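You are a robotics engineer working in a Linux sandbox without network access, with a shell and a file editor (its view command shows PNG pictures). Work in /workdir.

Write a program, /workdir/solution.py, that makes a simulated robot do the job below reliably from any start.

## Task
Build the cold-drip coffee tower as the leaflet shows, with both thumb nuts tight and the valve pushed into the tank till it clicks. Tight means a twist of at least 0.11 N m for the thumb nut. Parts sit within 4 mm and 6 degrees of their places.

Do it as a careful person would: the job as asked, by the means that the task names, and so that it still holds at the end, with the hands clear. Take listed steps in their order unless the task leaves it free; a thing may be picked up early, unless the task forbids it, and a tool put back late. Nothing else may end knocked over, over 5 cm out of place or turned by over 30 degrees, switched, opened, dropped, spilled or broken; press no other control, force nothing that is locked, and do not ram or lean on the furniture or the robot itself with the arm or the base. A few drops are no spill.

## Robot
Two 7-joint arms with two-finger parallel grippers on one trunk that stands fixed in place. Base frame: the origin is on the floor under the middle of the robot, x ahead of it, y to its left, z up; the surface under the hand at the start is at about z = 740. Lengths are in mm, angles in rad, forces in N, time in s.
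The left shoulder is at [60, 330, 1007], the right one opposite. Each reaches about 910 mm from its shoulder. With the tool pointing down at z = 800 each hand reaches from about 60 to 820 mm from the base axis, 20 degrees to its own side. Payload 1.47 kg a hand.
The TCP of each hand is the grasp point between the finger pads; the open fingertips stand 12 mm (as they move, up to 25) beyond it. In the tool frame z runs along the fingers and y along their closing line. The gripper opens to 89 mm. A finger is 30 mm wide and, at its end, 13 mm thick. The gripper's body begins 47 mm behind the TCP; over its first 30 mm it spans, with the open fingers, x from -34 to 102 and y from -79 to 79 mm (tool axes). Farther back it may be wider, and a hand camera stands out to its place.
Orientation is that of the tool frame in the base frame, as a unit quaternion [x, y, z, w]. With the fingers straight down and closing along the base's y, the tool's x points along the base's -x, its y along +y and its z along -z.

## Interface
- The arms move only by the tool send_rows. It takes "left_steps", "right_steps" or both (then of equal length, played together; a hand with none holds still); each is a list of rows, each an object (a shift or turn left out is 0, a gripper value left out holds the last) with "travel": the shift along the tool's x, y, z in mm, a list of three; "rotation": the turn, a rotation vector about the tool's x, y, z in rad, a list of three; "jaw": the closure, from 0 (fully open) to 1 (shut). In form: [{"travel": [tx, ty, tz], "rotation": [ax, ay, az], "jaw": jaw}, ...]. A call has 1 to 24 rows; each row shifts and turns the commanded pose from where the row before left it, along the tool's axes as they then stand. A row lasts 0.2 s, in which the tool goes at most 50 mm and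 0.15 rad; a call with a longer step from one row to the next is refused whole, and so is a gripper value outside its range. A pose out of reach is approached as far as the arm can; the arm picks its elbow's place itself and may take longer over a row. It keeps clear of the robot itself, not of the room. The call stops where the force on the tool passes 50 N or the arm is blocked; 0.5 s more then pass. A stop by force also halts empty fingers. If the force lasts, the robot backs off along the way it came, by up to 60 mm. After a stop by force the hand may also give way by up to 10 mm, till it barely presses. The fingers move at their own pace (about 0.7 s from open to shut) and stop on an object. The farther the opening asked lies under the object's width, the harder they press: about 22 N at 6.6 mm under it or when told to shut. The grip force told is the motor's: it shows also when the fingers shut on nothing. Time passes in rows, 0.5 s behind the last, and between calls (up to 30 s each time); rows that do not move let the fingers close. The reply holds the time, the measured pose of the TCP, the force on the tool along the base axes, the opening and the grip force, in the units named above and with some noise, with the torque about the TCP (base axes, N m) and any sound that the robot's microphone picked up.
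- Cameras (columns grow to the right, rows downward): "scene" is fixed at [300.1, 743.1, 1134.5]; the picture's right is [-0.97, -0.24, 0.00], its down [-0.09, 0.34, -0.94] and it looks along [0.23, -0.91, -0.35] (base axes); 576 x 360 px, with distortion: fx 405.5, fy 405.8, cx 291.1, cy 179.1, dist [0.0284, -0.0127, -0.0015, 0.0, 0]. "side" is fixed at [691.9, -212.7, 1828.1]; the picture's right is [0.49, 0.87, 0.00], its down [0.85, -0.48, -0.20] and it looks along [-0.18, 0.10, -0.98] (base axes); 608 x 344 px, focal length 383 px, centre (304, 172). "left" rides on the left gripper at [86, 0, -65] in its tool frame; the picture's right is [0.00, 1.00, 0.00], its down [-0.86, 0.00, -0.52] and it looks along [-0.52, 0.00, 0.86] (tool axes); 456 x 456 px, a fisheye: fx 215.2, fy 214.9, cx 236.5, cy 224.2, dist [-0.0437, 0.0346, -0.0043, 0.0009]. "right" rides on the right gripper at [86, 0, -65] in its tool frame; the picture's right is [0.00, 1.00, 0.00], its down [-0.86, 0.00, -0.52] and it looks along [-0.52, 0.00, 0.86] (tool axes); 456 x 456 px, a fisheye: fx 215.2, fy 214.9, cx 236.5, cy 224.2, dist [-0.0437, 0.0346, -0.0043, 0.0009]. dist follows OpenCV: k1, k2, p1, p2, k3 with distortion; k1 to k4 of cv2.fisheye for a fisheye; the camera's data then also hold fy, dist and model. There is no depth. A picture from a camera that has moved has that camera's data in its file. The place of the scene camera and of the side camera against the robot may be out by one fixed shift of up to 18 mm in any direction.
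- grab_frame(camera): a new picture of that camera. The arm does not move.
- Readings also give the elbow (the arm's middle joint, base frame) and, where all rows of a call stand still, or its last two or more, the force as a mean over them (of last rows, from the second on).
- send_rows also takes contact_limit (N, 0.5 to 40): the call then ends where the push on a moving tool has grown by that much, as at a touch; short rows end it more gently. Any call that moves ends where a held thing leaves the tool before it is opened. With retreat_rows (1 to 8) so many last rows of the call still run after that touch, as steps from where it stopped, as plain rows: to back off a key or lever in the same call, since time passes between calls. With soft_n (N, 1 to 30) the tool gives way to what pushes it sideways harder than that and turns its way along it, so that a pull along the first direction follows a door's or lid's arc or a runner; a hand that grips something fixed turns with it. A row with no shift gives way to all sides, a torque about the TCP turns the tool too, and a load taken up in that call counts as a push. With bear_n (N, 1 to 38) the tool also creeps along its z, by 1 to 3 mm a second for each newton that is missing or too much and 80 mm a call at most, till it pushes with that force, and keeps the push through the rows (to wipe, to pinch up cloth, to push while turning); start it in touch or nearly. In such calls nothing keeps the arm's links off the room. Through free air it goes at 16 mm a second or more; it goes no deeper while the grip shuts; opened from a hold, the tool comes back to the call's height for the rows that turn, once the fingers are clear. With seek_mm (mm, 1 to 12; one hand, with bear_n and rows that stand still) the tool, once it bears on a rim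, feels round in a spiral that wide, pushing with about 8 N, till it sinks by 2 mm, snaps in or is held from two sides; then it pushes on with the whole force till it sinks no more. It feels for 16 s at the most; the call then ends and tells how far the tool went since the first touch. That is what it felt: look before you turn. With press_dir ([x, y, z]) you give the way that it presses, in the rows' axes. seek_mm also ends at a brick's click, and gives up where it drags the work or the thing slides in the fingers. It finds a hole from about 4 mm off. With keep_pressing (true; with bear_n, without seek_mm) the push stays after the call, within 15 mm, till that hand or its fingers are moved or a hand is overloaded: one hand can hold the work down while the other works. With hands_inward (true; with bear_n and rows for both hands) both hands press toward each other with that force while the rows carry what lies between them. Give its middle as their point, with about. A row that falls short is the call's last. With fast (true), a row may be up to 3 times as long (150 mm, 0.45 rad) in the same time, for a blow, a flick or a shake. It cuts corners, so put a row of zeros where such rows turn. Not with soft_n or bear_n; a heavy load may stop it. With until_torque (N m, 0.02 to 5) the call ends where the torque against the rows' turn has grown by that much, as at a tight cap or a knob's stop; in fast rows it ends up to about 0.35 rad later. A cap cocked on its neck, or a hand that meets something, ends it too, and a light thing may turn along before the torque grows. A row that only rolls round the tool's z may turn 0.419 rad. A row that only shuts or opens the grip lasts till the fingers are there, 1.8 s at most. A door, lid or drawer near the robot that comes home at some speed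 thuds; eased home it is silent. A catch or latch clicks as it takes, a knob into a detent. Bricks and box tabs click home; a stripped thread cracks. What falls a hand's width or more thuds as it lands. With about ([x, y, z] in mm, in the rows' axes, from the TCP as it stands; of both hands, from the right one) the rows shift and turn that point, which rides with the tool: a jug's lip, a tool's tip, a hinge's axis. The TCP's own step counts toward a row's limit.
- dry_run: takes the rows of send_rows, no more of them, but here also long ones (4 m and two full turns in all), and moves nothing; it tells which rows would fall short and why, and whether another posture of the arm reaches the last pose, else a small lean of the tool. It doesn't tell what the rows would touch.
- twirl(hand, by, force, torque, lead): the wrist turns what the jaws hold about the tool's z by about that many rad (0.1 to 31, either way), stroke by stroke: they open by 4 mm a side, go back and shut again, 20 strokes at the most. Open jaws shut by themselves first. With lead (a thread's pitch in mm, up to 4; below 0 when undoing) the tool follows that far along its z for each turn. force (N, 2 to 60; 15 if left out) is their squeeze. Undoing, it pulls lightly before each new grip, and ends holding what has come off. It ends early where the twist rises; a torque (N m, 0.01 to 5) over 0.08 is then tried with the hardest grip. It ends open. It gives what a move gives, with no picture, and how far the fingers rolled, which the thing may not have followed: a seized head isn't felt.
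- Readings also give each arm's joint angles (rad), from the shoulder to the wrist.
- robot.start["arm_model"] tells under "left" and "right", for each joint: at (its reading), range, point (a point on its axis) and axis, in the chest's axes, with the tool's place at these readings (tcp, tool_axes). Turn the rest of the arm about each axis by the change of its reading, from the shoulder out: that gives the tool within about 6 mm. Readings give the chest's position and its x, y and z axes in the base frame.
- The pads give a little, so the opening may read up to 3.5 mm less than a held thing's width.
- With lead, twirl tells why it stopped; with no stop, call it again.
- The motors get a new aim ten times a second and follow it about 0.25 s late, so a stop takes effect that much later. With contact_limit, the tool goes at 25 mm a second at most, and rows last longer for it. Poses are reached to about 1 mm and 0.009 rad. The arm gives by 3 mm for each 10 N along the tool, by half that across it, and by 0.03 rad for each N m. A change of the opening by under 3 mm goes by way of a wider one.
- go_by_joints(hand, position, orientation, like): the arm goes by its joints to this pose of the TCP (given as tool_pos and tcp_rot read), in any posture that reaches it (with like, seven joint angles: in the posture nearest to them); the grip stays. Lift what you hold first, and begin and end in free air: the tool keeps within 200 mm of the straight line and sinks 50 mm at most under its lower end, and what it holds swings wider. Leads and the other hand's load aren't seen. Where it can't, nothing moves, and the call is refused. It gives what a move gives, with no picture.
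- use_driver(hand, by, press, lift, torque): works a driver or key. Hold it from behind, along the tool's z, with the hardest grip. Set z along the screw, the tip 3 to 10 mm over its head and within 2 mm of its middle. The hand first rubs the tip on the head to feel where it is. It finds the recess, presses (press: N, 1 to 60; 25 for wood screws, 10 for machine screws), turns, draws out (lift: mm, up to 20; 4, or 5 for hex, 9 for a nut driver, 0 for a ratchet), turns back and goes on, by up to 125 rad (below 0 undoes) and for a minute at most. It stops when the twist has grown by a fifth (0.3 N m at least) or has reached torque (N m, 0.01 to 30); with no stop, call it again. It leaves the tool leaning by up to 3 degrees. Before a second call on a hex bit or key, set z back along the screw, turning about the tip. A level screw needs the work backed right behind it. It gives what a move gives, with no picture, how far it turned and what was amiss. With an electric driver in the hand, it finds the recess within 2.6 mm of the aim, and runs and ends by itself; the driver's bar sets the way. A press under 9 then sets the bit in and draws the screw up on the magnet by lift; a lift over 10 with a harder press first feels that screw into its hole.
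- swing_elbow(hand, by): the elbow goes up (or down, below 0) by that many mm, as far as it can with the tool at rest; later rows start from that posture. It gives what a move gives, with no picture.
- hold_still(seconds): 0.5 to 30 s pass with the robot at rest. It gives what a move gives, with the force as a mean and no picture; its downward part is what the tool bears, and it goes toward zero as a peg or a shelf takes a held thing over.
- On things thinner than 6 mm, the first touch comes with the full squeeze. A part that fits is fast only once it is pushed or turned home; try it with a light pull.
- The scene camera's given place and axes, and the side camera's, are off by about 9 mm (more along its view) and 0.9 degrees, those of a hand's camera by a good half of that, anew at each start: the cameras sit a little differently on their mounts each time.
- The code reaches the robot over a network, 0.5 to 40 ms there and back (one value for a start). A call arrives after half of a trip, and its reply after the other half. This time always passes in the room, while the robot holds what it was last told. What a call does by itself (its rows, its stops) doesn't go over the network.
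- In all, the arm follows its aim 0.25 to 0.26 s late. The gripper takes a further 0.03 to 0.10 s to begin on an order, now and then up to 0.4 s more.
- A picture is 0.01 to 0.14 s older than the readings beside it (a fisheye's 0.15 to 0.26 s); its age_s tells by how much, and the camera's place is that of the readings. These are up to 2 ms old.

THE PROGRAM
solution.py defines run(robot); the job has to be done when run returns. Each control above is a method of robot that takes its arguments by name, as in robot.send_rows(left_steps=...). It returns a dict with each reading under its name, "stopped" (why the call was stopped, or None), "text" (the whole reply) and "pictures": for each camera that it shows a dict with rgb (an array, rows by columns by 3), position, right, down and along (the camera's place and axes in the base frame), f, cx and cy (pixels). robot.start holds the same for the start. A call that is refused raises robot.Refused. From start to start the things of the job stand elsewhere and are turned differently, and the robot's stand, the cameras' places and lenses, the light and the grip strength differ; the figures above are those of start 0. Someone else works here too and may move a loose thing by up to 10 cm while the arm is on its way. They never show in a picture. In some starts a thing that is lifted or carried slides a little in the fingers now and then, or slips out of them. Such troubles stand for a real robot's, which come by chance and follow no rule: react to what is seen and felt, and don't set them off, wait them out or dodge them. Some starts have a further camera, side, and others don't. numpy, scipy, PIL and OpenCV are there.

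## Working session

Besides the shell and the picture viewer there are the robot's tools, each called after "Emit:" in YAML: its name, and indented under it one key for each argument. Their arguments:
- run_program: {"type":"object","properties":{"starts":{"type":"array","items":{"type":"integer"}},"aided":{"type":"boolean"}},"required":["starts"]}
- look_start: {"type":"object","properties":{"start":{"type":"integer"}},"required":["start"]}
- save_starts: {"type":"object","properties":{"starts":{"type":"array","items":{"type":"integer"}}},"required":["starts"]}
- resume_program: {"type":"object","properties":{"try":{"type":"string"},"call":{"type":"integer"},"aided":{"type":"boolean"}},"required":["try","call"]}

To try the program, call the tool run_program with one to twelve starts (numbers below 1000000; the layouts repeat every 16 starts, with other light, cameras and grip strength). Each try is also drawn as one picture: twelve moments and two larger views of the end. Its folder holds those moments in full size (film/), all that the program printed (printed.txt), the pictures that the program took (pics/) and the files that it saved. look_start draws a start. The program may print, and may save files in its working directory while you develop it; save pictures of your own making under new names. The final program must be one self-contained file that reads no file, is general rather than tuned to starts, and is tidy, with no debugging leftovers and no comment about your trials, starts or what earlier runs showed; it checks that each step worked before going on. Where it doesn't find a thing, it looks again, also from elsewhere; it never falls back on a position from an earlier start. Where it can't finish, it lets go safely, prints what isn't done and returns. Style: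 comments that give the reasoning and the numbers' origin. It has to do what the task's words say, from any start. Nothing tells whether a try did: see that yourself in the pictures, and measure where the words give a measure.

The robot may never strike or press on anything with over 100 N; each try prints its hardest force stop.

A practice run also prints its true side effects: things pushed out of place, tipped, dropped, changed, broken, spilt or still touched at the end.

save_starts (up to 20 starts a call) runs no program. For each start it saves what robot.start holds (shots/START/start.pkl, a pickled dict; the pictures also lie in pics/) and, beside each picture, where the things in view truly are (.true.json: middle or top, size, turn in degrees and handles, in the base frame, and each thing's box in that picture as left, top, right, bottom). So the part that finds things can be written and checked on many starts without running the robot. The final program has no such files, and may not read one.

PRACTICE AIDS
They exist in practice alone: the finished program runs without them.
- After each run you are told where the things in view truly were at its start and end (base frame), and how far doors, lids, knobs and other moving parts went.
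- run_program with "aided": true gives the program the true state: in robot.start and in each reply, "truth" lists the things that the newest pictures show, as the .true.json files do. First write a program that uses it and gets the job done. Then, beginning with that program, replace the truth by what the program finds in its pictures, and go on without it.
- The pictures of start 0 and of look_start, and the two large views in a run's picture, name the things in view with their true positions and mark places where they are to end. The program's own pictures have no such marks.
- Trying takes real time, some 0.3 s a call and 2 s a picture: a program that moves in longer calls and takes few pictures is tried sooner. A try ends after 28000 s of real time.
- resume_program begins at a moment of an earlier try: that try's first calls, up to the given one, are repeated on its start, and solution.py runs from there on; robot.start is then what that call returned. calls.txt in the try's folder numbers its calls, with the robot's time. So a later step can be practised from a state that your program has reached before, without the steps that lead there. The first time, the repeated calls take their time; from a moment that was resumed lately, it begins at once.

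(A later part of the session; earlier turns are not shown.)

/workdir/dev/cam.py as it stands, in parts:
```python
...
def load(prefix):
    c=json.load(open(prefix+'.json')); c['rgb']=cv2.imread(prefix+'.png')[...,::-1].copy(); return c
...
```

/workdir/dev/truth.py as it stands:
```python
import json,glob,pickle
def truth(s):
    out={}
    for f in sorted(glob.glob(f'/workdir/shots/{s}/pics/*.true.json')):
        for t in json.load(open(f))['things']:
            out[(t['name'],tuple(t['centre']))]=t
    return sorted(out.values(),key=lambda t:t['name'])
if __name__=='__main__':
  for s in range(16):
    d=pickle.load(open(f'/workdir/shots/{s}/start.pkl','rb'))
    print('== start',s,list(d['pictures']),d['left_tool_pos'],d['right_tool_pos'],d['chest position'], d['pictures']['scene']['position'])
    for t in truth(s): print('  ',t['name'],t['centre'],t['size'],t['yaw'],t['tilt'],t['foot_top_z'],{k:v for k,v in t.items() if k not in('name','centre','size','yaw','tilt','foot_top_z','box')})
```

```bash
cd /workdir; python dev/truth.py 2>&1 | cut -c1-150 | grep -v "leaflet\|scrap" | head -270
```

```text
== start 0 ['scene', 'right', 'left', 'side'] [382.4, 84.1, 1064.2] [480.5, -308.4, 1007.0] [0.1, -0.0, 1006.9] [ 300.1  743.1 1134.5]
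   black shelf [632.0, 121.0, 765.0] [168.0, 58.0, 11.0] -94.0 0 [760.0, 771.0] {}
   drip spreader [481.0, -555.0, 748.0] [42.0, 42.0, 17.0] -45.0 0 [740.0, 757.0] {}
   drip stand [528.0, -130.0, 864.0] [175.0, 110.0, 248.0] -90.0 0 [740.0, 988.0] {}
   drip valve [585.0, -445.0, 809.0] [12.0, 12.0, 123.0] -90.0 0 [748.0, 871.0] {}
   filter disc [604.0, -542.0, 759.0] [32.0, 32.0, 38.0] -161.0 0 [740.0, 778.0] {}
   glassware board [525.0, -385.0, 762.0] [240.0, 320.0, 44.0] -90.0 0 [740.0, 784.0] {}
   grounds chamber [672.0, -462.0, 783.0] [52.0, 52.0, 70.0] 26.0 0 [748.0, 818.0] {}
   oak shelf [537.0, 128.0, 765.0] [168.0, 58.0, 11.0] -94.0 0 [760.0, 771.0] {}
   shelf board [522.0, 129.0, 750.0] [240.0, 320.0, 20.0] -94.0 0 [740.0, 760.0] {}
   small carafe [456.0, -346.0, 785.0] [56.0, 56.0, 75.0] 100.0 0 [748.0, 823.0] {}
   tank lid [384.0, 279.0, 753.0] [58.0, 58.0, 17.0] 72.0 12 [738.0, 768.0] {}
   thumb nut [599.0, 260.0, 752.0] [25.0, 25.0, 18.0] 171.0 90 [737.0, 767.0] {}
   thumb nut [491.0, 249.0, 757.0] [25.0, 25.0, 18.0] -106.0 0 [748.0, 766.0] {}
   water tank [647.0, -181.0, 788.0] [58.0, 58.0, 97.0] 44.0 0 [740.0, 837.0] {}
== start 1 ['scene', 'right', 'left', 'side'] [439.1, 146.4, 1028.0] [430.6, -169.7, 1075.9] [-0.2, -0.0, 1007.1] [ 103.5 -808.7 1236.6]
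   black shelf [742.0, 177.0, 765.0] [168.0, 58.0, 11.0] -93.0 0 [760.0, 771.0] {}
   drip spreader [584.0, -493.0, 748.0] [42.0, 42.0, 17.0] -71.0 0 [740.0, 757.0] {}
   drip stand [588.0, -99.0, 864.0] [175.0, 110.0, 248.0] -24.0 0 [740.0, 988.0] {}
   drip valve [685.0, -395.0, 809.0] [12.0, 12.0, 123.0] -90.0 0 [748.0, 871.0] {}
   filter disc [689.0, -483.0, 759.0] [32.0, 32.0, 38.0] 34.0 0 [740.0, 778.0] {}
   glassware board [625.0, -335.0, 762.0] [240.0, 320.0, 44.0] -90.0 0 [740.0, 784.0] {}
   grounds chamber [760.0, -208.0, 775.0] [52.0, 52.0, 70.0] -164.0 0 [740.0, 810.0] {}
   oak shelf [647.0, 182.0, 765.0] [168.0, 58.0, 11.0] -93.0 0 [760.0, 771.0] {}
   shelf board [632.0, 183.0, 750.0] [240.0, 320.0, 20.0] -93.0 0 [740.0, 760.0] {}
   small carafe [745.0, -358.0, 785.0] [56.0, 56.0, 75.0] -84.0 0 [748.0, 823.0] {}
   tank lid [549.0, 358.0, 749.0] [58.0, 58.0, 17.0] 75.0 0 [740.0, 757.0] {}
   thumb nut [517.0, 143.0, 757.0] [25.0, 25.0, 18.0] 154.0 0 [748.0, 766.0] {}
   thumb nut [626.0, 338.0, 749.0] [25.0, 25.0, 18.0] -91.0 0 [740.0, 758.0] {}
   water tank [763.0, -13.0, 788.0] [58.0, 58.0, 97.0] -172.0 0 [740.0, 837.0] {}
== start 2 ['scene', 'right', 'left', 'side'] [426.0, 180.9, 1043.9] [421.2, -191.9, 1034.5] [-0.2, -0.0, 1007.0] [  64.4 1063.5 1202.8]
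   black shelf [583.0, 150.0, 765.0] [168.0, 58.0, 11.0] -90.0 0 [760.0, 771.0] {}
   drip spreader [420.0, -559.0, 748.0] [42.0, 42.0, 17.0] 118.0 0 [740.0, 757.0] {}
   drip stand [557.0, -139.0, 864.0] [175.0, 110.0, 248.0] 95.0 0 [740.0, 988.0] {}
   drip valve [531.0, -439.0, 809.0] [12.0, 12.0, 123.0] -92.0 0 [748.0, 871.0] {}
   filter disc [313.0, -532.0, 759.0] [32.0, 32.0, 38.0] -172.0 0 [740.0, 778.0] {}
   glassware board [473.0, -378.0, 762.0] [240.0, 320.0, 44.0] -92.0 0 [740.0, 784.0] {}
   grounds chamber [525.0, -304.0, 783.0] [52.0, 52.0, 70.0] -106.0 0 [748.0, 818.0] {}
   oak shelf [488.0, 149.0, 765.0] [168.0, 58.0, 11.0] -90.0 0 [760.0, 771.0] {}
   shelf board [473.0, 149.0, 750.0] [240.0, 320.0, 20.0] -90.0 0 [740.0, 760.0] {}
   small carafe [428.0, -342.0, 785.0] [56.0, 56.0, 75.0] -18.0 0 [748.0, 823.0] {}
   tank lid [361.0, 144.0, 756.0] [58.0, 58.0, 17.0] 69.0 0 [748.0, 765.0] {}
   thumb nut [350.0, 241.0, 757.0] [25.0, 25.0, 18.0] -179.0 0 [748.0, 766.0] {}
   thumb nut [480.0, 308.0, 749.0] [25.0, 25.0, 18.0] 56.0 0 [740.0, 758.0] {}
   water tank [589.0, -440.0, 796.0] [58.0, 58.0, 97.0] 162.0 0 [748.0, 845.0] {}
== start 3 ['scene', 'right', 'left', 'side'] [416.0, 202.6, 1065.3] [421.6, -191.0, 1077.2] [0.1, -0.2, 1006.9] [  81.8 1021.2 1335.1]
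   black shelf [589.0, 167.0, 765.0] [168.0, 58.0, 11.0] -89.0 0 [760.0, 771.0] {}
   drip spreader [550.0, -511.0, 754.0] [42.0, 42.0, 17.0] 25.0 28 [733.0, 775.0] {}
   drip stand [438.0, -105.0, 864.0] [175.0, 110.0, 248.0] 59.0 0 [740.0, 988.0] {}
   drip valve [535.0, -445.0, 809.0] [12.0, 12.0, 123.0] -90.0 0 [748.0, 871.0] {}
   filter disc [427.0, -460.0, 767.0] [32.0, 32.0, 38.0] 39.0 0 [748.0, 786.0] {}
   glassware board [475.0, -385.0, 762.0] [240.0, 320.0, 44.0] -90.0 0 [740.0, 784.0] {}
   grounds chamber [602.0, -64.0, 775.0] [52.0, 52.0, 70.0] -36.0 0 [740.0, 810.0] {}
   oak shelf [494.0, 166.0, 765.0] [168.0, 58.0, 11.0] -89.0 0 [760.0, 771.0] {}
   shelf board [479.0, 166.0, 750.0] [240.0, 320.0, 20.0] -89.0 0 [740.0, 760.0] {}
   small carafe [295.0, -305.0, 782.0] [56.0, 56.0, 75.0] 127.0 12 [737.0, 827.0] {}
   tank lid [315.0, 94.0, 755.0] [58.0, 58.0, 17.0] 161.0 18 [736.0, 775.0] {}
   thumb nut [509.0, 303.0, 753.0] [25.0, 25.0, 18.0] -169.0 90 [736.0, 769.0] {}
   thumb nut [399.0, 251.0, 757.0] [25.0, 25.0, 18.0] -142.0 0 [748.0, 766.0] {}
   water tank [548.0, -279.0, 796.0] [58.0, 58.0, 97.0] 142.0 0 [748.0, 845.0] {}
== start 4 ['scene', 'right', 'left', 'side'] [432.4, 165.2, 1060.8] [581.2, -276.3, 1002.0] [0.1, 0.1, 1007.1] [  -1.2  644.4 1081.4]
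   black shelf [746.0, 135.0, 765.0] [168.0, 58.0, 11.0] -90.0 0 [760.0, 771.0] {}
   drip spreader [476.0, -391.0, 756.0] [42.0, 42.0, 17.0] -27.0 0 [748.0, 765.0] {}
   drip stand [636.0, -65.0, 864.0] [175.0, 110.0, 248.0] -4.0 0 [740.0, 988.0] {}
   drip valve [687.0, -411.0, 809.0] [12.0, 12.0, 123.0] -83.0 0 [748.0, 871.0] {}
   filter disc [620.0, -446.0, 767.0] [32.0, 32.0, 38.0] -79.0 0 [748.0, 786.0] {}
   glassware board [620.0, -358.0, 762.0] [240.0, 320.0, 44.0] -83.0 0 [740.0, 784.0] {}
   grounds chamber [668.0, -295.0, 783.0] [52.0, 52.0, 70.0] 83.0 0 [748.0, 818.0] {}
   oak shelf [651.0, 136.0, 765.0] [168.0, 58.0, 11.0] -90.0 0 [760.0, 771.0] {}
   shelf board [636.0, 136.0, 750.0] [240.0, 320.0, 20.0] -90.0 0 [740.0, 760.0] {}
   small carafe [768.0, -344.0, 785.0] [56.0, 56.0, 75.0] 74.0 0 [748.0, 823.0] {}
   tank lid [551.0, 346.0, 749.0] [58.0, 58.0, 17.0] 73.0 0 [740.0, 757.0] {}
   thumb nut [489.0, 156.0, 757.0] [25.0, 25.0, 18.0] -47.0 0 [748.0, 766.0] {}
   thumb nut [578.0, 198.0, 757.0] [25.0, 25.0, 18.0] 51.0 0 [748.0, 766.0] {}
   water tank [731.0, -186.0, 788.0] [58.0, 58.0, 97.0] -69.0 0 [740.0, 837.0] {}
== start 5 ['scene', 'right', 'left', 'side'] [395.7, 239.7, 1105.0] [379.6, -96.3, 1069.1] [-0.1, 0.1, 1007.0] [ 372.4  798.2 1135.5]
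   black shelf [735.0, 245.0, 765.0] [168.0, 58.0, 11.0] -90.0 0 [760.0, 771.0] {}
   drip spreader [761.0, -318.0, 756.0] [42.0, 42.0, 17.0] 3.0 0 [748.0, 765.0] {}
   drip stand [596.0, 14.0, 864.0] [175.0, 110.0, 248.0] -23.0 0 [740.0, 988.0] {}
   drip valve [685.0, -345.0, 809.0] [12.0, 12.0, 123.0] -90.0 0 [748.0, 871.0] {}
   filter disc [705.0, -432.0, 759.0] [32.0, 32.0, 38.0] 158.0 0 [740.0, 778.0] {}
   glassware board [625.0, -285.0, 762.0] [240.0, 320.0, 44.0] -90.0 0 [740.0, 784.0] {}
   grounds chamber [595.0, -145.0, 775.0] [52.0, 52.0, 70.0] -160.0 0 [740.0, 810.0] {}
   oak shelf [640.0, 245.0, 765.0] [168.0, 58.0, 11.0] -90.0 0 [760.0, 771.0] {}
   shelf board [625.0, 245.0, 750.0] [240.0, 320.0, 20.0] -90.0 0 [740.0, 760.0] {}
   small carafe [514.0, -428.0, 782.0] [56.0, 56.0, 75.0] 162.0 11 [738.0, 825.0] {}
   tank lid [467.0, 190.0, 756.0] [58.0, 58.0, 17.0] 3.0 0 [748.0, 765.0] {}
   thumb nut [576.0, 283.0, 757.0] [25.0, 25.0, 18.0] 153.0 0 [748.0, 766.0] {}
   thumb nut [455.0, 358.0, 753.0] [25.0, 25.0, 18.0] -161.0 26 [738.0, 768.0] {}
   water tank [619.0, -310.0, 796.0] [58.0, 58.0, 97.0] -39.0 0 [748.0, 845.0] {}
== start 6 ['scene', 'right', 'left', 'side'] [383.8, 78.1, 1088.2] [370.2, -277.7, 1088.9] [0.1, 0.1, 1007.1] [ -55.4 -902.9 1160. ]
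   black shelf [627.0, 120.0, 765.0] [168.0, 58.0, 11.0] -87.0 0 [760.0, 771.0] {}
   drip spreader [672.0, -415.0, 756.0] [42.0, 42.0, 17.0] 89.0 0 [748.0, 765.0] {}
   drip stand [560.0, -203.0, 864.0] [175.0, 110.0, 248.0] -19.0 0 [740.0, 988.0] {}
   drip valve [585.0, -495.0, 809.0] [12.0, 12.0, 123.0] -90.0 0 [748.0, 871.0] {}
   filter disc [594.0, -403.0, 767.0] [32.0, 32.0, 38.0] 64.0 0 [748.0, 786.0] {}
   glassware board [525.0, -435.0, 762.0] [240.0, 320.0, 44.0] -90.0 0 [740.0, 784.0] {}
   grounds chamber [456.0, -365.0, 783.0] [52.0, 52.0, 70.0] 63.0 0 [748.0, 818.0] {}
   oak shelf [532.0, 116.0, 765.0] [168.0, 58.0, 11.0] -87.0 0 [760.0, 771.0] {}
   shelf board [517.0, 115.0, 750.0] [240.0, 320.0, 20.0] -87.0 0 [740.0, 760.0] {}
   small carafe [536.0, -591.0, 777.0] [56.0, 56.0, 75.0] -50.0 0 [740.0, 815.0] {}
   tank lid [430.0, 82.0, 756.0] [58.0, 58.0, 17.0] -80.0 0 [748.0, 765.0] {}
   thumb nut [459.0, 152.0, 757.0] [25.0, 25.0, 18.0] -166.0 0 [748.0, 766.0] {}
   thumb nut [342.0, 36.0, 752.0] [25.0, 25.0, 18.0] -81.0 90 [734.0, 770.0] {}
   water tank [503.0, -494.0, 796.0] [58.0, 58.0, 97.0] -108.0 0 [748.0, 845.0] {}
== start 7 ['scene', 'right', 'left', 'side'] [370.1, 128.2, 1087.1] [360.0, -153.7, 1084.4] [-0.0, 0.0, 1006.9] [  76.2 -725.3 1286.8]
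   black shelf [788.0, 177.0, 765.0] [168.0, 58.0, 11.0] -90.0 0 [760.0, 771.0] {}
   drip spreader [578.0, -507.0, 748.0] [42.0, 42.0, 17.0] 148.0 0 [740.0, 757.0] {}
   drip stand [701.0, -114.0, 864.0] [175.0, 110.0, 248.0] 172.0 0 [740.0, 988.0] {}
   drip valve [735.0, -395.0, 809.0] [12.0, 12.0, 123.0] -90.0 0 [748.0, 871.0] {}
   filter disc [661.0, -341.0, 767.0] [32.0, 32.0, 38.0] 116.0 0 [748.0, 786.0] {}
   grounds chamber [746.0, -488.0, 775.0] [52.0, 52.0, 70.0] 45.0 0 [740.0, 810.0] {}
   oak shelf [693.0, 177.0, 765.0] [168.0, 58.0, 11.0] -90.0 0 [760.0, 771.0] {}
   small carafe [556.0, -254.0, 785.0] [56.0, 56.0, 75.0] 89.0 0 [748.0, 823.0] {}
   tank lid [582.0, 192.0, 756.0] [58.0, 58.0, 17.0] 149.0 0 [748.0, 765.0] {}
   thumb nut [709.0, 349.0, 749.0] [25.0, 25.0, 18.0] 45.0 0 [740.0, 758.0] {}
   thumb nut [503.0, 203.0, 749.0] [25.0, 25.0, 18.0] -164.0 0 [740.0, 758.0] {}
   water tank [610.0, -427.0, 796.0] [58.0, 58.0, 97.0] 164.0 0 [748.0, 845.0] {}
== start 8 ['scene', 'right', 'left', 'side'] [438.7, 148.5, 1017.1] [426.7, -179.3, 1073.1] [-0.1, 0.0, 1007.1] [ 181.4  752.9 1133.6]
   black shelf [687.0, 155.0, 765.0] [168.0, 58.0, 11.0] -87.0 0 [760.0, 771.0] {}
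   drip spreader [417.0, -459.0, 755.0] [42.0, 42.0, 17.0] -169.0 32 [735.0, 775.0] {}
   drip stand [554.0, -79.0, 864.0] [175.0, 110.0, 248.0] 0.0 0 [740.0, 988.0] {}
   drip valve [640.0, -411.0, 809.0] [12.0, 12.0, 123.0] -88.0 0 [748.0, 871.0] {}
   filter disc [442.0, -297.0, 767.0] [32.0, 32.0, 38.0] 63.0 0 [748.0, 786.0] {}
   glassware board [579.0, -353.0, 762.0] [240.0, 320.0, 44.0] -88.0 0 [740.0, 784.0] {}
   grounds chamber [571.0, -455.0, 783.0] [52.0, 52.0, 70.0] 90.0 0 [748.0, 818.0] {}
   oak shelf [592.0, 150.0, 765.0] [168.0, 58.0, 11.0] -87.0 0 [760.0, 771.0] {}
   shelf board [577.0, 149.0, 750.0] [240.0, 320.0, 20.0] -87.0 0 [740.0, 760.0] {}
   small carafe [697.0, -373.0, 785.0] [56.0, 56.0, 75.0] 138.0 0 [748.0, 823.0] {}
   tank lid [550.0, 331.0, 749.0] [58.0, 58.0, 17.0] 105.0 0 [740.0, 757.0] {}
   thumb nut [405.0, 222.0, 754.0] [25.0, 25.0, 18.0] -152.0 27 [738.0, 769.0] {}
   thumb nut [527.0, 179.0, 757.0] [25.0, 25.0, 18.0] 103.0 0 [748.0, 766.0] {}
   water tank [693.0, -193.0, 788.0] [58.0, 58.0, 97.0] 148.0 0 [740.0, 837.0] {}
== start 9 ['scene', 'right', 'left', 'side'] [463.8, 219.6, 1005.6] [357.1, -160.6, 1095.0] [-0.1, 0.0, 1007.1] [ 119.7  677.2 1208.1]
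   black shelf [685.0, 145.0, 765.0] [168.0, 58.0, 11.0] -90.0 0 [760.0, 771.0] {}
   drip spreader [538.0, -448.0, 756.0] [42.0, 42.0, 17.0] 24.0 0 [748.0, 765.0] {}
   drip stand [508.0, -64.0, 864.0] [175.0, 110.0, 248.0] 8.0 0 [740.0, 988.0] {}
   drip valve [635.0, -445.0, 809.0] [12.0, 12.0, 123.0] -90.0 0 [748.0, 871.0] {}
   filter disc [449.0, -565.0, 759.0] [32.0, 32.0, 38.0] 125.0 0 [740.0, 778.0] {}
   grounds chamber [663.0, -242.0, 775.0] [52.0, 52.0, 70.0] 175.0 0 [740.0, 810.0] {}
   oak shelf [590.0, 145.0, 765.0] [168.0, 58.0, 11.0] -90.0 0 [760.0, 771.0] {}
   shelf board [575.0, 145.0, 750.0] [240.0, 320.0, 20.0] -90.0 0 [740.0, 760.0] {}
   small carafe [432.0, -316.0, 785.0] [56.0, 56.0, 75.0] 27.0 0 [748.0, 823.0] {}
   tank lid [488.0, 304.0, 749.0] [58.0, 58.0, 17.0] 21.0 0 [740.0, 757.0] {}
   thumb nut [428.0, 160.0, 757.0] [25.0, 25.0, 18.0] 85.0 0 [748.0, 766.0] {}
   thumb nut [485.0, 184.0, 757.0] [25.0, 25.0, 18.0] 39.0 0 [748.0, 766.0] {}
   water tank [569.0, -181.0, 788.0] [58.0, 58.0, 97.0] 97.0 0 [740.0, 837.0] {}
== start 10 ['scene', 'right', 'left', 'side'] [369.8, 129.4, 1080.7] [420.2, -193.9, 1051.7] [-0.0, 0.2, 1007.0] [  52.9  691.4 1233.9]
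   black shelf [635.0, 195.0, 765.0] [168.0, 58.0, 11.0] -90.0 0 [760.0, 771.0] {}
   drip spreader [684.0, -479.0, 748.0] [42.0, 42.0, 17.0] 49.0 0 [740.0, 757.0] {}
   drip stand [468.0, -52.0, 864.0] [175.0, 110.0, 248.0] 86.0 0 [740.0, 988.0] {}
   drip valve [594.0, -363.0, 809.0] [12.0, 12.0, 123.0] -87.0 0 [748.0, 871.0] {}
   filter disc [587.0, -299.0, 767.0] [32.0, 32.0, 38.0] 99.0 0 [748.0, 786.0] {}
   glassware board [530.0, -306.0, 762.0] [240.0, 320.0, 44.0] -87.0 0 [740.0, 784.0] {}
   grounds chamber [562.0, -485.0, 764.0] [52.0, 52.0, 70.0] 28.0 72 [719.0, 810.0] {}
   oak shelf [540.0, 195.0, 765.0] [168.0, 58.0, 11.0] -90.0 0 [760.0, 771.0] {}
   shelf board [525.0, 195.0, 750.0] [240.0, 320.0, 20.0] -90.0 0 [740.0, 760.0] {}
   small carafe [514.0, -331.0, 785.0] [56.0, 56.0, 75.0] 174.0 0 [748.0, 823.0] {}
   tank lid [445.0, 176.0, 756.0] [58.0, 58.0, 17.0] 69.0 0 [748.0, 765.0] {}
   thumb nut [450.0, 323.0, 754.0] [25.0, 25.0, 18.0] -173.0 30 [739.0, 769.0] {}
   thumb nut [353.0, 134.0, 753.0] [25.0, 25.0, 18.0] 69.0 21 [739.0, 767.0] {}
   water tank [619.0, -205.0, 796.0] [58.0, 58.0, 97.0] -28.0 0 [748.0, 845.0] {}
== start 11 ['scene', 'right', 'left', 'side'] [387.8, 54.4, 1096.6] [276.0, -667.4, 1089.1] [-0.1, 0.0, 1006.7] [ 134.1  920.8 1322.7]
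   black shelf [735.0, 45.0, 765.0] [168.0, 58.0, 11.0] -90.0 0 [760.0, 771.0] {}
   drip spreader [570.0, -604.0, 756.0] [42.0, 42.0, 17.0] 148.0 0 [748.0, 765.0] {}
   drip stand [565.0, -227.0, 864.0] [175.0, 110.0, 248.0] -83.0 0 [740.0, 988.0] {}
   drip valve [685.0, -545.0, 809.0] [12.0, 12.0, 123.0] -90.0 0 [748.0, 871.0] {}
   filter disc [639.0, -547.0, 767.0] [32.0, 32.0, 38.0] 32.0 0 [748.0, 786.0] {}
   grounds chamber [697.0, -466.0, 783.0] [52.0, 52.0, 70.0] 106.0 0 [748.0, 818.0] {}
   oak shelf [640.0, 45.0, 765.0] [168.0, 58.0, 11.0] -90.0 0 [760.0, 771.0] {}
   shelf board [625.0, 45.0, 750.0] [240.0, 320.0, 20.0] -90.0 0 [740.0, 760.0] {}
   small carafe [657.0, -656.0, 777.0] [56.0, 56.0, 75.0] -160.0 0 [740.0, 815.0] {}
   tank lid [466.0, 100.0, 756.0] [58.0, 58.0, 17.0] 1.0 0 [748.0, 765.0] {}
   thumb nut [579.0, 67.0, 757.0] [25.0, 25.0, 18.0] 85.0 0 [748.0, 766.0] {}
   thumb nut [556.0, 190.0, 749.0] [25.0, 25.0, 18.0] -10.0 0 [740.0, 758.0] {}
   water tank [703.0, -154.0, 788.0] [58.0, 58.0, 97.0] 169.0 0 [740.0, 837.0] {}
== start 12 ['scene', 'right', 'left', 'side'] [578.4, 282.1, 1009.4] [409.9, -215.1, 1053.7] [-0.0, -0.1, 1007.1] [ 235.6  817.7 1097.5]
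   black shelf [644.0, 174.0, 765.0] [168.0, 58.0, 11.0] -91.0 0 [760.0, 771.0] {}
   drip spreader [676.0, -322.0, 756.0] [42.0, 42.0, 17.0] -110.0 0 [748.0, 765.0] {}
   drip stand [471.0, -57.0, 864.0] [175.0, 110.0, 248.0] 179.0 0 [740.0, 988.0] {}
   drip valve [585.0, -395.0, 809.0] [12.0, 12.0, 123.0] -90.0 0 [748.0, 871.0] {}
   filter disc [512.0, -506.0, 759.0] [32.0, 32.0, 38.0] -71.0 0 [740.0, 778.0] {}
   glassware board [525.0, -335.0, 762.0] [240.0, 320.0, 44.0] -90.0 0 [740.0, 784.0] {}
   grounds chamber [743.0, -415.0, 764.0] [52.0, 52.0, 70.0] -81.0 72 [719.0, 810.0] {}
   oak shelf [549.0, 176.0, 765.0] [168.0, 58.0, 11.0] -91.0 0 [760.0, 771.0] {}
   shelf board [534.0, 177.0, 750.0] [240.0, 320.0, 20.0] -91.0 0 [740.0, 760.0] {}
   small carafe [480.0, -304.0, 785.0] [56.0, 56.0, 75.0] 101.0 0 [748.0, 823.0] {}
   tank lid [364.0, 161.0, 754.0] [58.0, 58.0, 17.0] -77.0 15 [737.0, 772.0] {}
   thumb nut [411.0, 334.0, 749.0] [25.0, 25.0, 18.0] -18.0 0 [740.0, 758.0] {}
   thumb nut [414.0, 248.0, 757.0] [25.0, 25.0, 18.0] 101.0 0 [748.0, 766.0] {}
   water tank [623.0, -53.0, 788.0] [58.0, 58.0, 97.0] -162.0 0 [740.0, 837.0] {}
== start 13 ['scene', 'right', 'left', 'side'] [373.8, 115.6, 1070.9] [411.5, -212.1, 1060.9] [-0.0, -0.0, 1007.1] [ 300.3  624.1 1237.2]
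   black shelf [738.0, 83.0, 765.0] [168.0, 58.0, 11.0] -91.0 0 [760.0, 771.0] {}
   drip spreader [549.0, -405.0, 756.0] [42.0, 42.0, 17.0] -137.0 0 [748.0, 765.0] {}
   drip stand [587.0, -181.0, 864.0] [175.0, 110.0, 248.0] 52.0 0 [740.0, 988.0] {}
   drip valve [688.0, -493.0, 809.0] [12.0, 12.0, 123.0] -92.0 0 [748.0, 871.0] {}
   filter disc [459.0, -380.0, 763.0] [32.0, 32.0, 38.0] 132.0 22 [737.0, 789.0] {}
   glassware board [631.0, -431.0, 762.0] [240.0, 320.0, 44.0] -92.0 0 [740.0, 784.0] {}
   grounds chamber [739.0, -154.0, 775.0] [52.0, 52.0, 70.0] -138.0 0 [740.0, 810.0] {}
   oak shelf [643.0, 84.0, 765.0] [168.0, 58.0, 11.0] -91.0 0 [760.0, 771.0] {}
   shelf board [628.0, 85.0, 750.0] [240.0, 320.0, 20.0] -91.0 0 [740.0, 760.0] {}
   small carafe [627.0, -563.0, 783.0] [56.0, 56.0, 75.0] -150.0 18 [736.0, 831.0] {}
   tank lid [538.0, 102.0, 756.0] [58.0, 58.0, 17.0] -173.0 0 [748.0, 765.0] {}
   thumb nut [693.0, 211.0, 754.0] [25.0, 25.0, 18.0] -108.0 32 [738.0, 770.0] {}
   thumb nut [471.0, 241.0, 749.0] [25.0, 25.0, 18.0] -173.0 0 [740.0, 758.0] {}
   water tank [795.0, -472.0, 788.0] [58.0, 58.0, 97.0] -41.0 0 [740.0, 837.0] {}
== start 14 ['scene', 'right', 'left', 'side'] [450.3, 106.9, 1053.8] [400.8, -231.4, 1066.6] [-0.1, -0.0, 1007.1] [ -32.4 -875.9 1288.4]
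   black shelf [735.0, 45.0, 765.0] [168.0, 58.0, 11.0] -90.0 0 [760.0, 771.0] {}
   drip spreader [620.0, -582.0, 756.0] [42.0, 42.0, 17.0] -56.0 0 [748.0, 765.0] {}
   drip stand [561.0, -211.0, 864.0] [175.0, 110.0, 248.0] -93.0 0 [740.0, 988.0] {}
   drip valve [685.0, -545.0, 809.0] [12.0, 12.0, 123.0] -90.0 0 [748.0, 871.0] {}
   filter disc [499.0, -671.0, 759.0] [32.0, 32.0, 38.0] -100.0 0 [740.0, 778.0] {}
   grounds chamber [556.0, -367.0, 783.0] [52.0, 52.0, 70.0] -31.0 0 [748.0, 818.0] {}
   oak shelf [640.0, 45.0, 765.0] [168.0, 58.0, 11.0] -90.0 0 [760.0, 771.0] {}
   shelf board [625.0, 45.0, 750.0] [240.0, 320.0, 20.0] -90.0 0 [740.0, 760.0] {}
   small carafe [477.0, -511.0, 785.0] [56.0, 56.0, 75.0] 150.0 0 [748.0, 823.0] {}
   tank lid [556.0, 32.0, 756.0] [58.0, 58.0, 17.0] 43.0 0 [748.0, 765.0] {}
   thumb nut [495.0, 151.0, 757.0] [25.0, 25.0, 18.0] -124.0 0 [748.0, 766.0] {}
   thumb nut [554.0, 179.0, 749.0] [25.0, 25.0, 18.0] -98.0 0 [740.0, 758.0] {}
   water tank [735.0, -299.0, 788.0] [58.0, 58.0, 97.0] 111.0 0 [740.0, 837.0] {}
== start 15 ['scene', 'right', 'left', 'side'] [372.5, 120.9, 1089.1] [358.1, -158.8, 1100.3] [-0.0, -0.0, 1007.2] [ 160.3  962.1 1332.7]
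   black shelf [685.0, 95.0, 765.0] [168.0, 58.0, 11.0] -90.0 0 [760.0, 771.0] {}
   drip spreader [495.0, -356.0, 756.0] [42.0, 42.0, 17.0] -136.0 0 [748.0, 765.0] {}
   drip stand [524.0, -173.0, 864.0] [175.0, 110.0, 248.0] 120.0 0 [740.0, 988.0] {}
   drip valve [635.0, -495.0, 809.0] [12.0, 12.0, 123.0] -90.0 0 [748.0, 871.0] {}
   filter disc [632.0, -571.0, 763.0] [32.0, 32.0, 38.0] -16.0 19 [738.0, 787.0] {}
   grounds chamber [718.0, -220.0, 775.0] [52.0, 52.0, 70.0] -74.0 0 [740.0, 810.0] {}
   oak shelf [590.0, 95.0, 765.0] [168.0, 58.0, 11.0] -90.0 0 [760.0, 771.0] {}
   shelf board [575.0, 95.0, 750.0] [240.0, 320.0, 20.0] -90.0 0 [740.0, 760.0] {}
   small carafe [580.0, -439.0, 785.0] [56.0, 56.0, 75.0] -102.0 0 [748.0, 823.0] {}
   tank lid [437.0, 61.0, 756.0] [58.0, 58.0, 17.0] 42.0 0 [748.0, 765.0] {}
   thumb nut [592.0, 257.0, 749.0] [25.0, 25.0, 18.0] -41.0 0 [740.0, 758.0] {}
   thumb nut [516.0, 93.0, 757.0] [25.0, 25.0, 18.0] 59.0 0 [748.0, 766.0] {}
   water tank [693.0, -129.0, 788.0] [58.0, 58.0, 97.0] -15.0 0 [740.0, 837.0] {}
```

```bash
cd /workdir; python - <<'E'
import cv2,glob,pickle,numpy as np
fs=sorted(glob.glob('runs/007_start25/snap_*.pkl'))
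ims=[]
for i in (0,2,5,10,12,15,20,30,32,40,45,50):
    r=pickle.load(open(fs[i],'rb')); c=list(r['pictures'].values())[0]
    im=c['rgb'][...,::-1].copy(); cv2.putText(im,fs[i].split('snap_')[1][:-4],(5,20),0,.6,(0,255,255),2); ims.append(im)
cv2.imwrite('view/a.png',np.vstack([np.hstack(ims[i:i+4]) for i in (0,4,8)]))
print({k:v for k,v in c.items() if k!='rgb'})
E
cat runs/007_start25/calls.txt | head -40
```

```text
{'position': array([487.6, 217.5, 891.6]), 'right': array([-1.0e+00,  2.0e-04, -4.3e-03]), 'down': array([-0.0021,  0.8574,  0.5145]), 'along': array([ 0.0037,  0.5145, -0.8574]), 'f': 215.2, 'cx': 236.5, 'cy': 224.2, 'fy': 214.9, 'dist': array([-0.0437,  0.0346, -0.0043,  0.0009]), 'model': 'fisheye', 'age_s': 0.212}
1 1.5 s go_by_joints
2 3.1 s go_by_joints
3 4.5 s go_by_joints
4 5.4 s send_rows
5 7.2 s send_rows
6 7.9 s send_rows
7 7.9 s grab_frame
8 10.9 s send_rows
9 12.5 s send_rows
10 15.0 s send_rows
11 17.4 s go_by_joints
12 17.4 s grab_frame
13 20.7 s send_rows
14 21.4 s send_rows
15 22.1 s send_rows
16 22.9 s send_rows
17 22.9 s grab_frame
18 24.9 s send_rows
19 25.0 s grab_frame
20 25.9 s send_rows
21 28.4 s send_rows
22 28.5 s grab_frame
23 30.1 s go_by_joints
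24 31.8 s go_by_joints
25 32.7 s send_rows
26 34.8 s send_rows
27 35.5 s send_rows
28 36.3 s send_rows
29 37.0 s send_rows
30 37.0 s grab_frame
31 40.0 s send_rows
32 41.6 s send_rows
33 44.5 s send_rows
34 44.6 s grab_frame
35 48.7 s send_rows
36 49.5 s send_rows
37 50.2 s send_rows
38 50.9 s send_rows
39 51.0 s grab_frame
40 52.6 s send_rows
```

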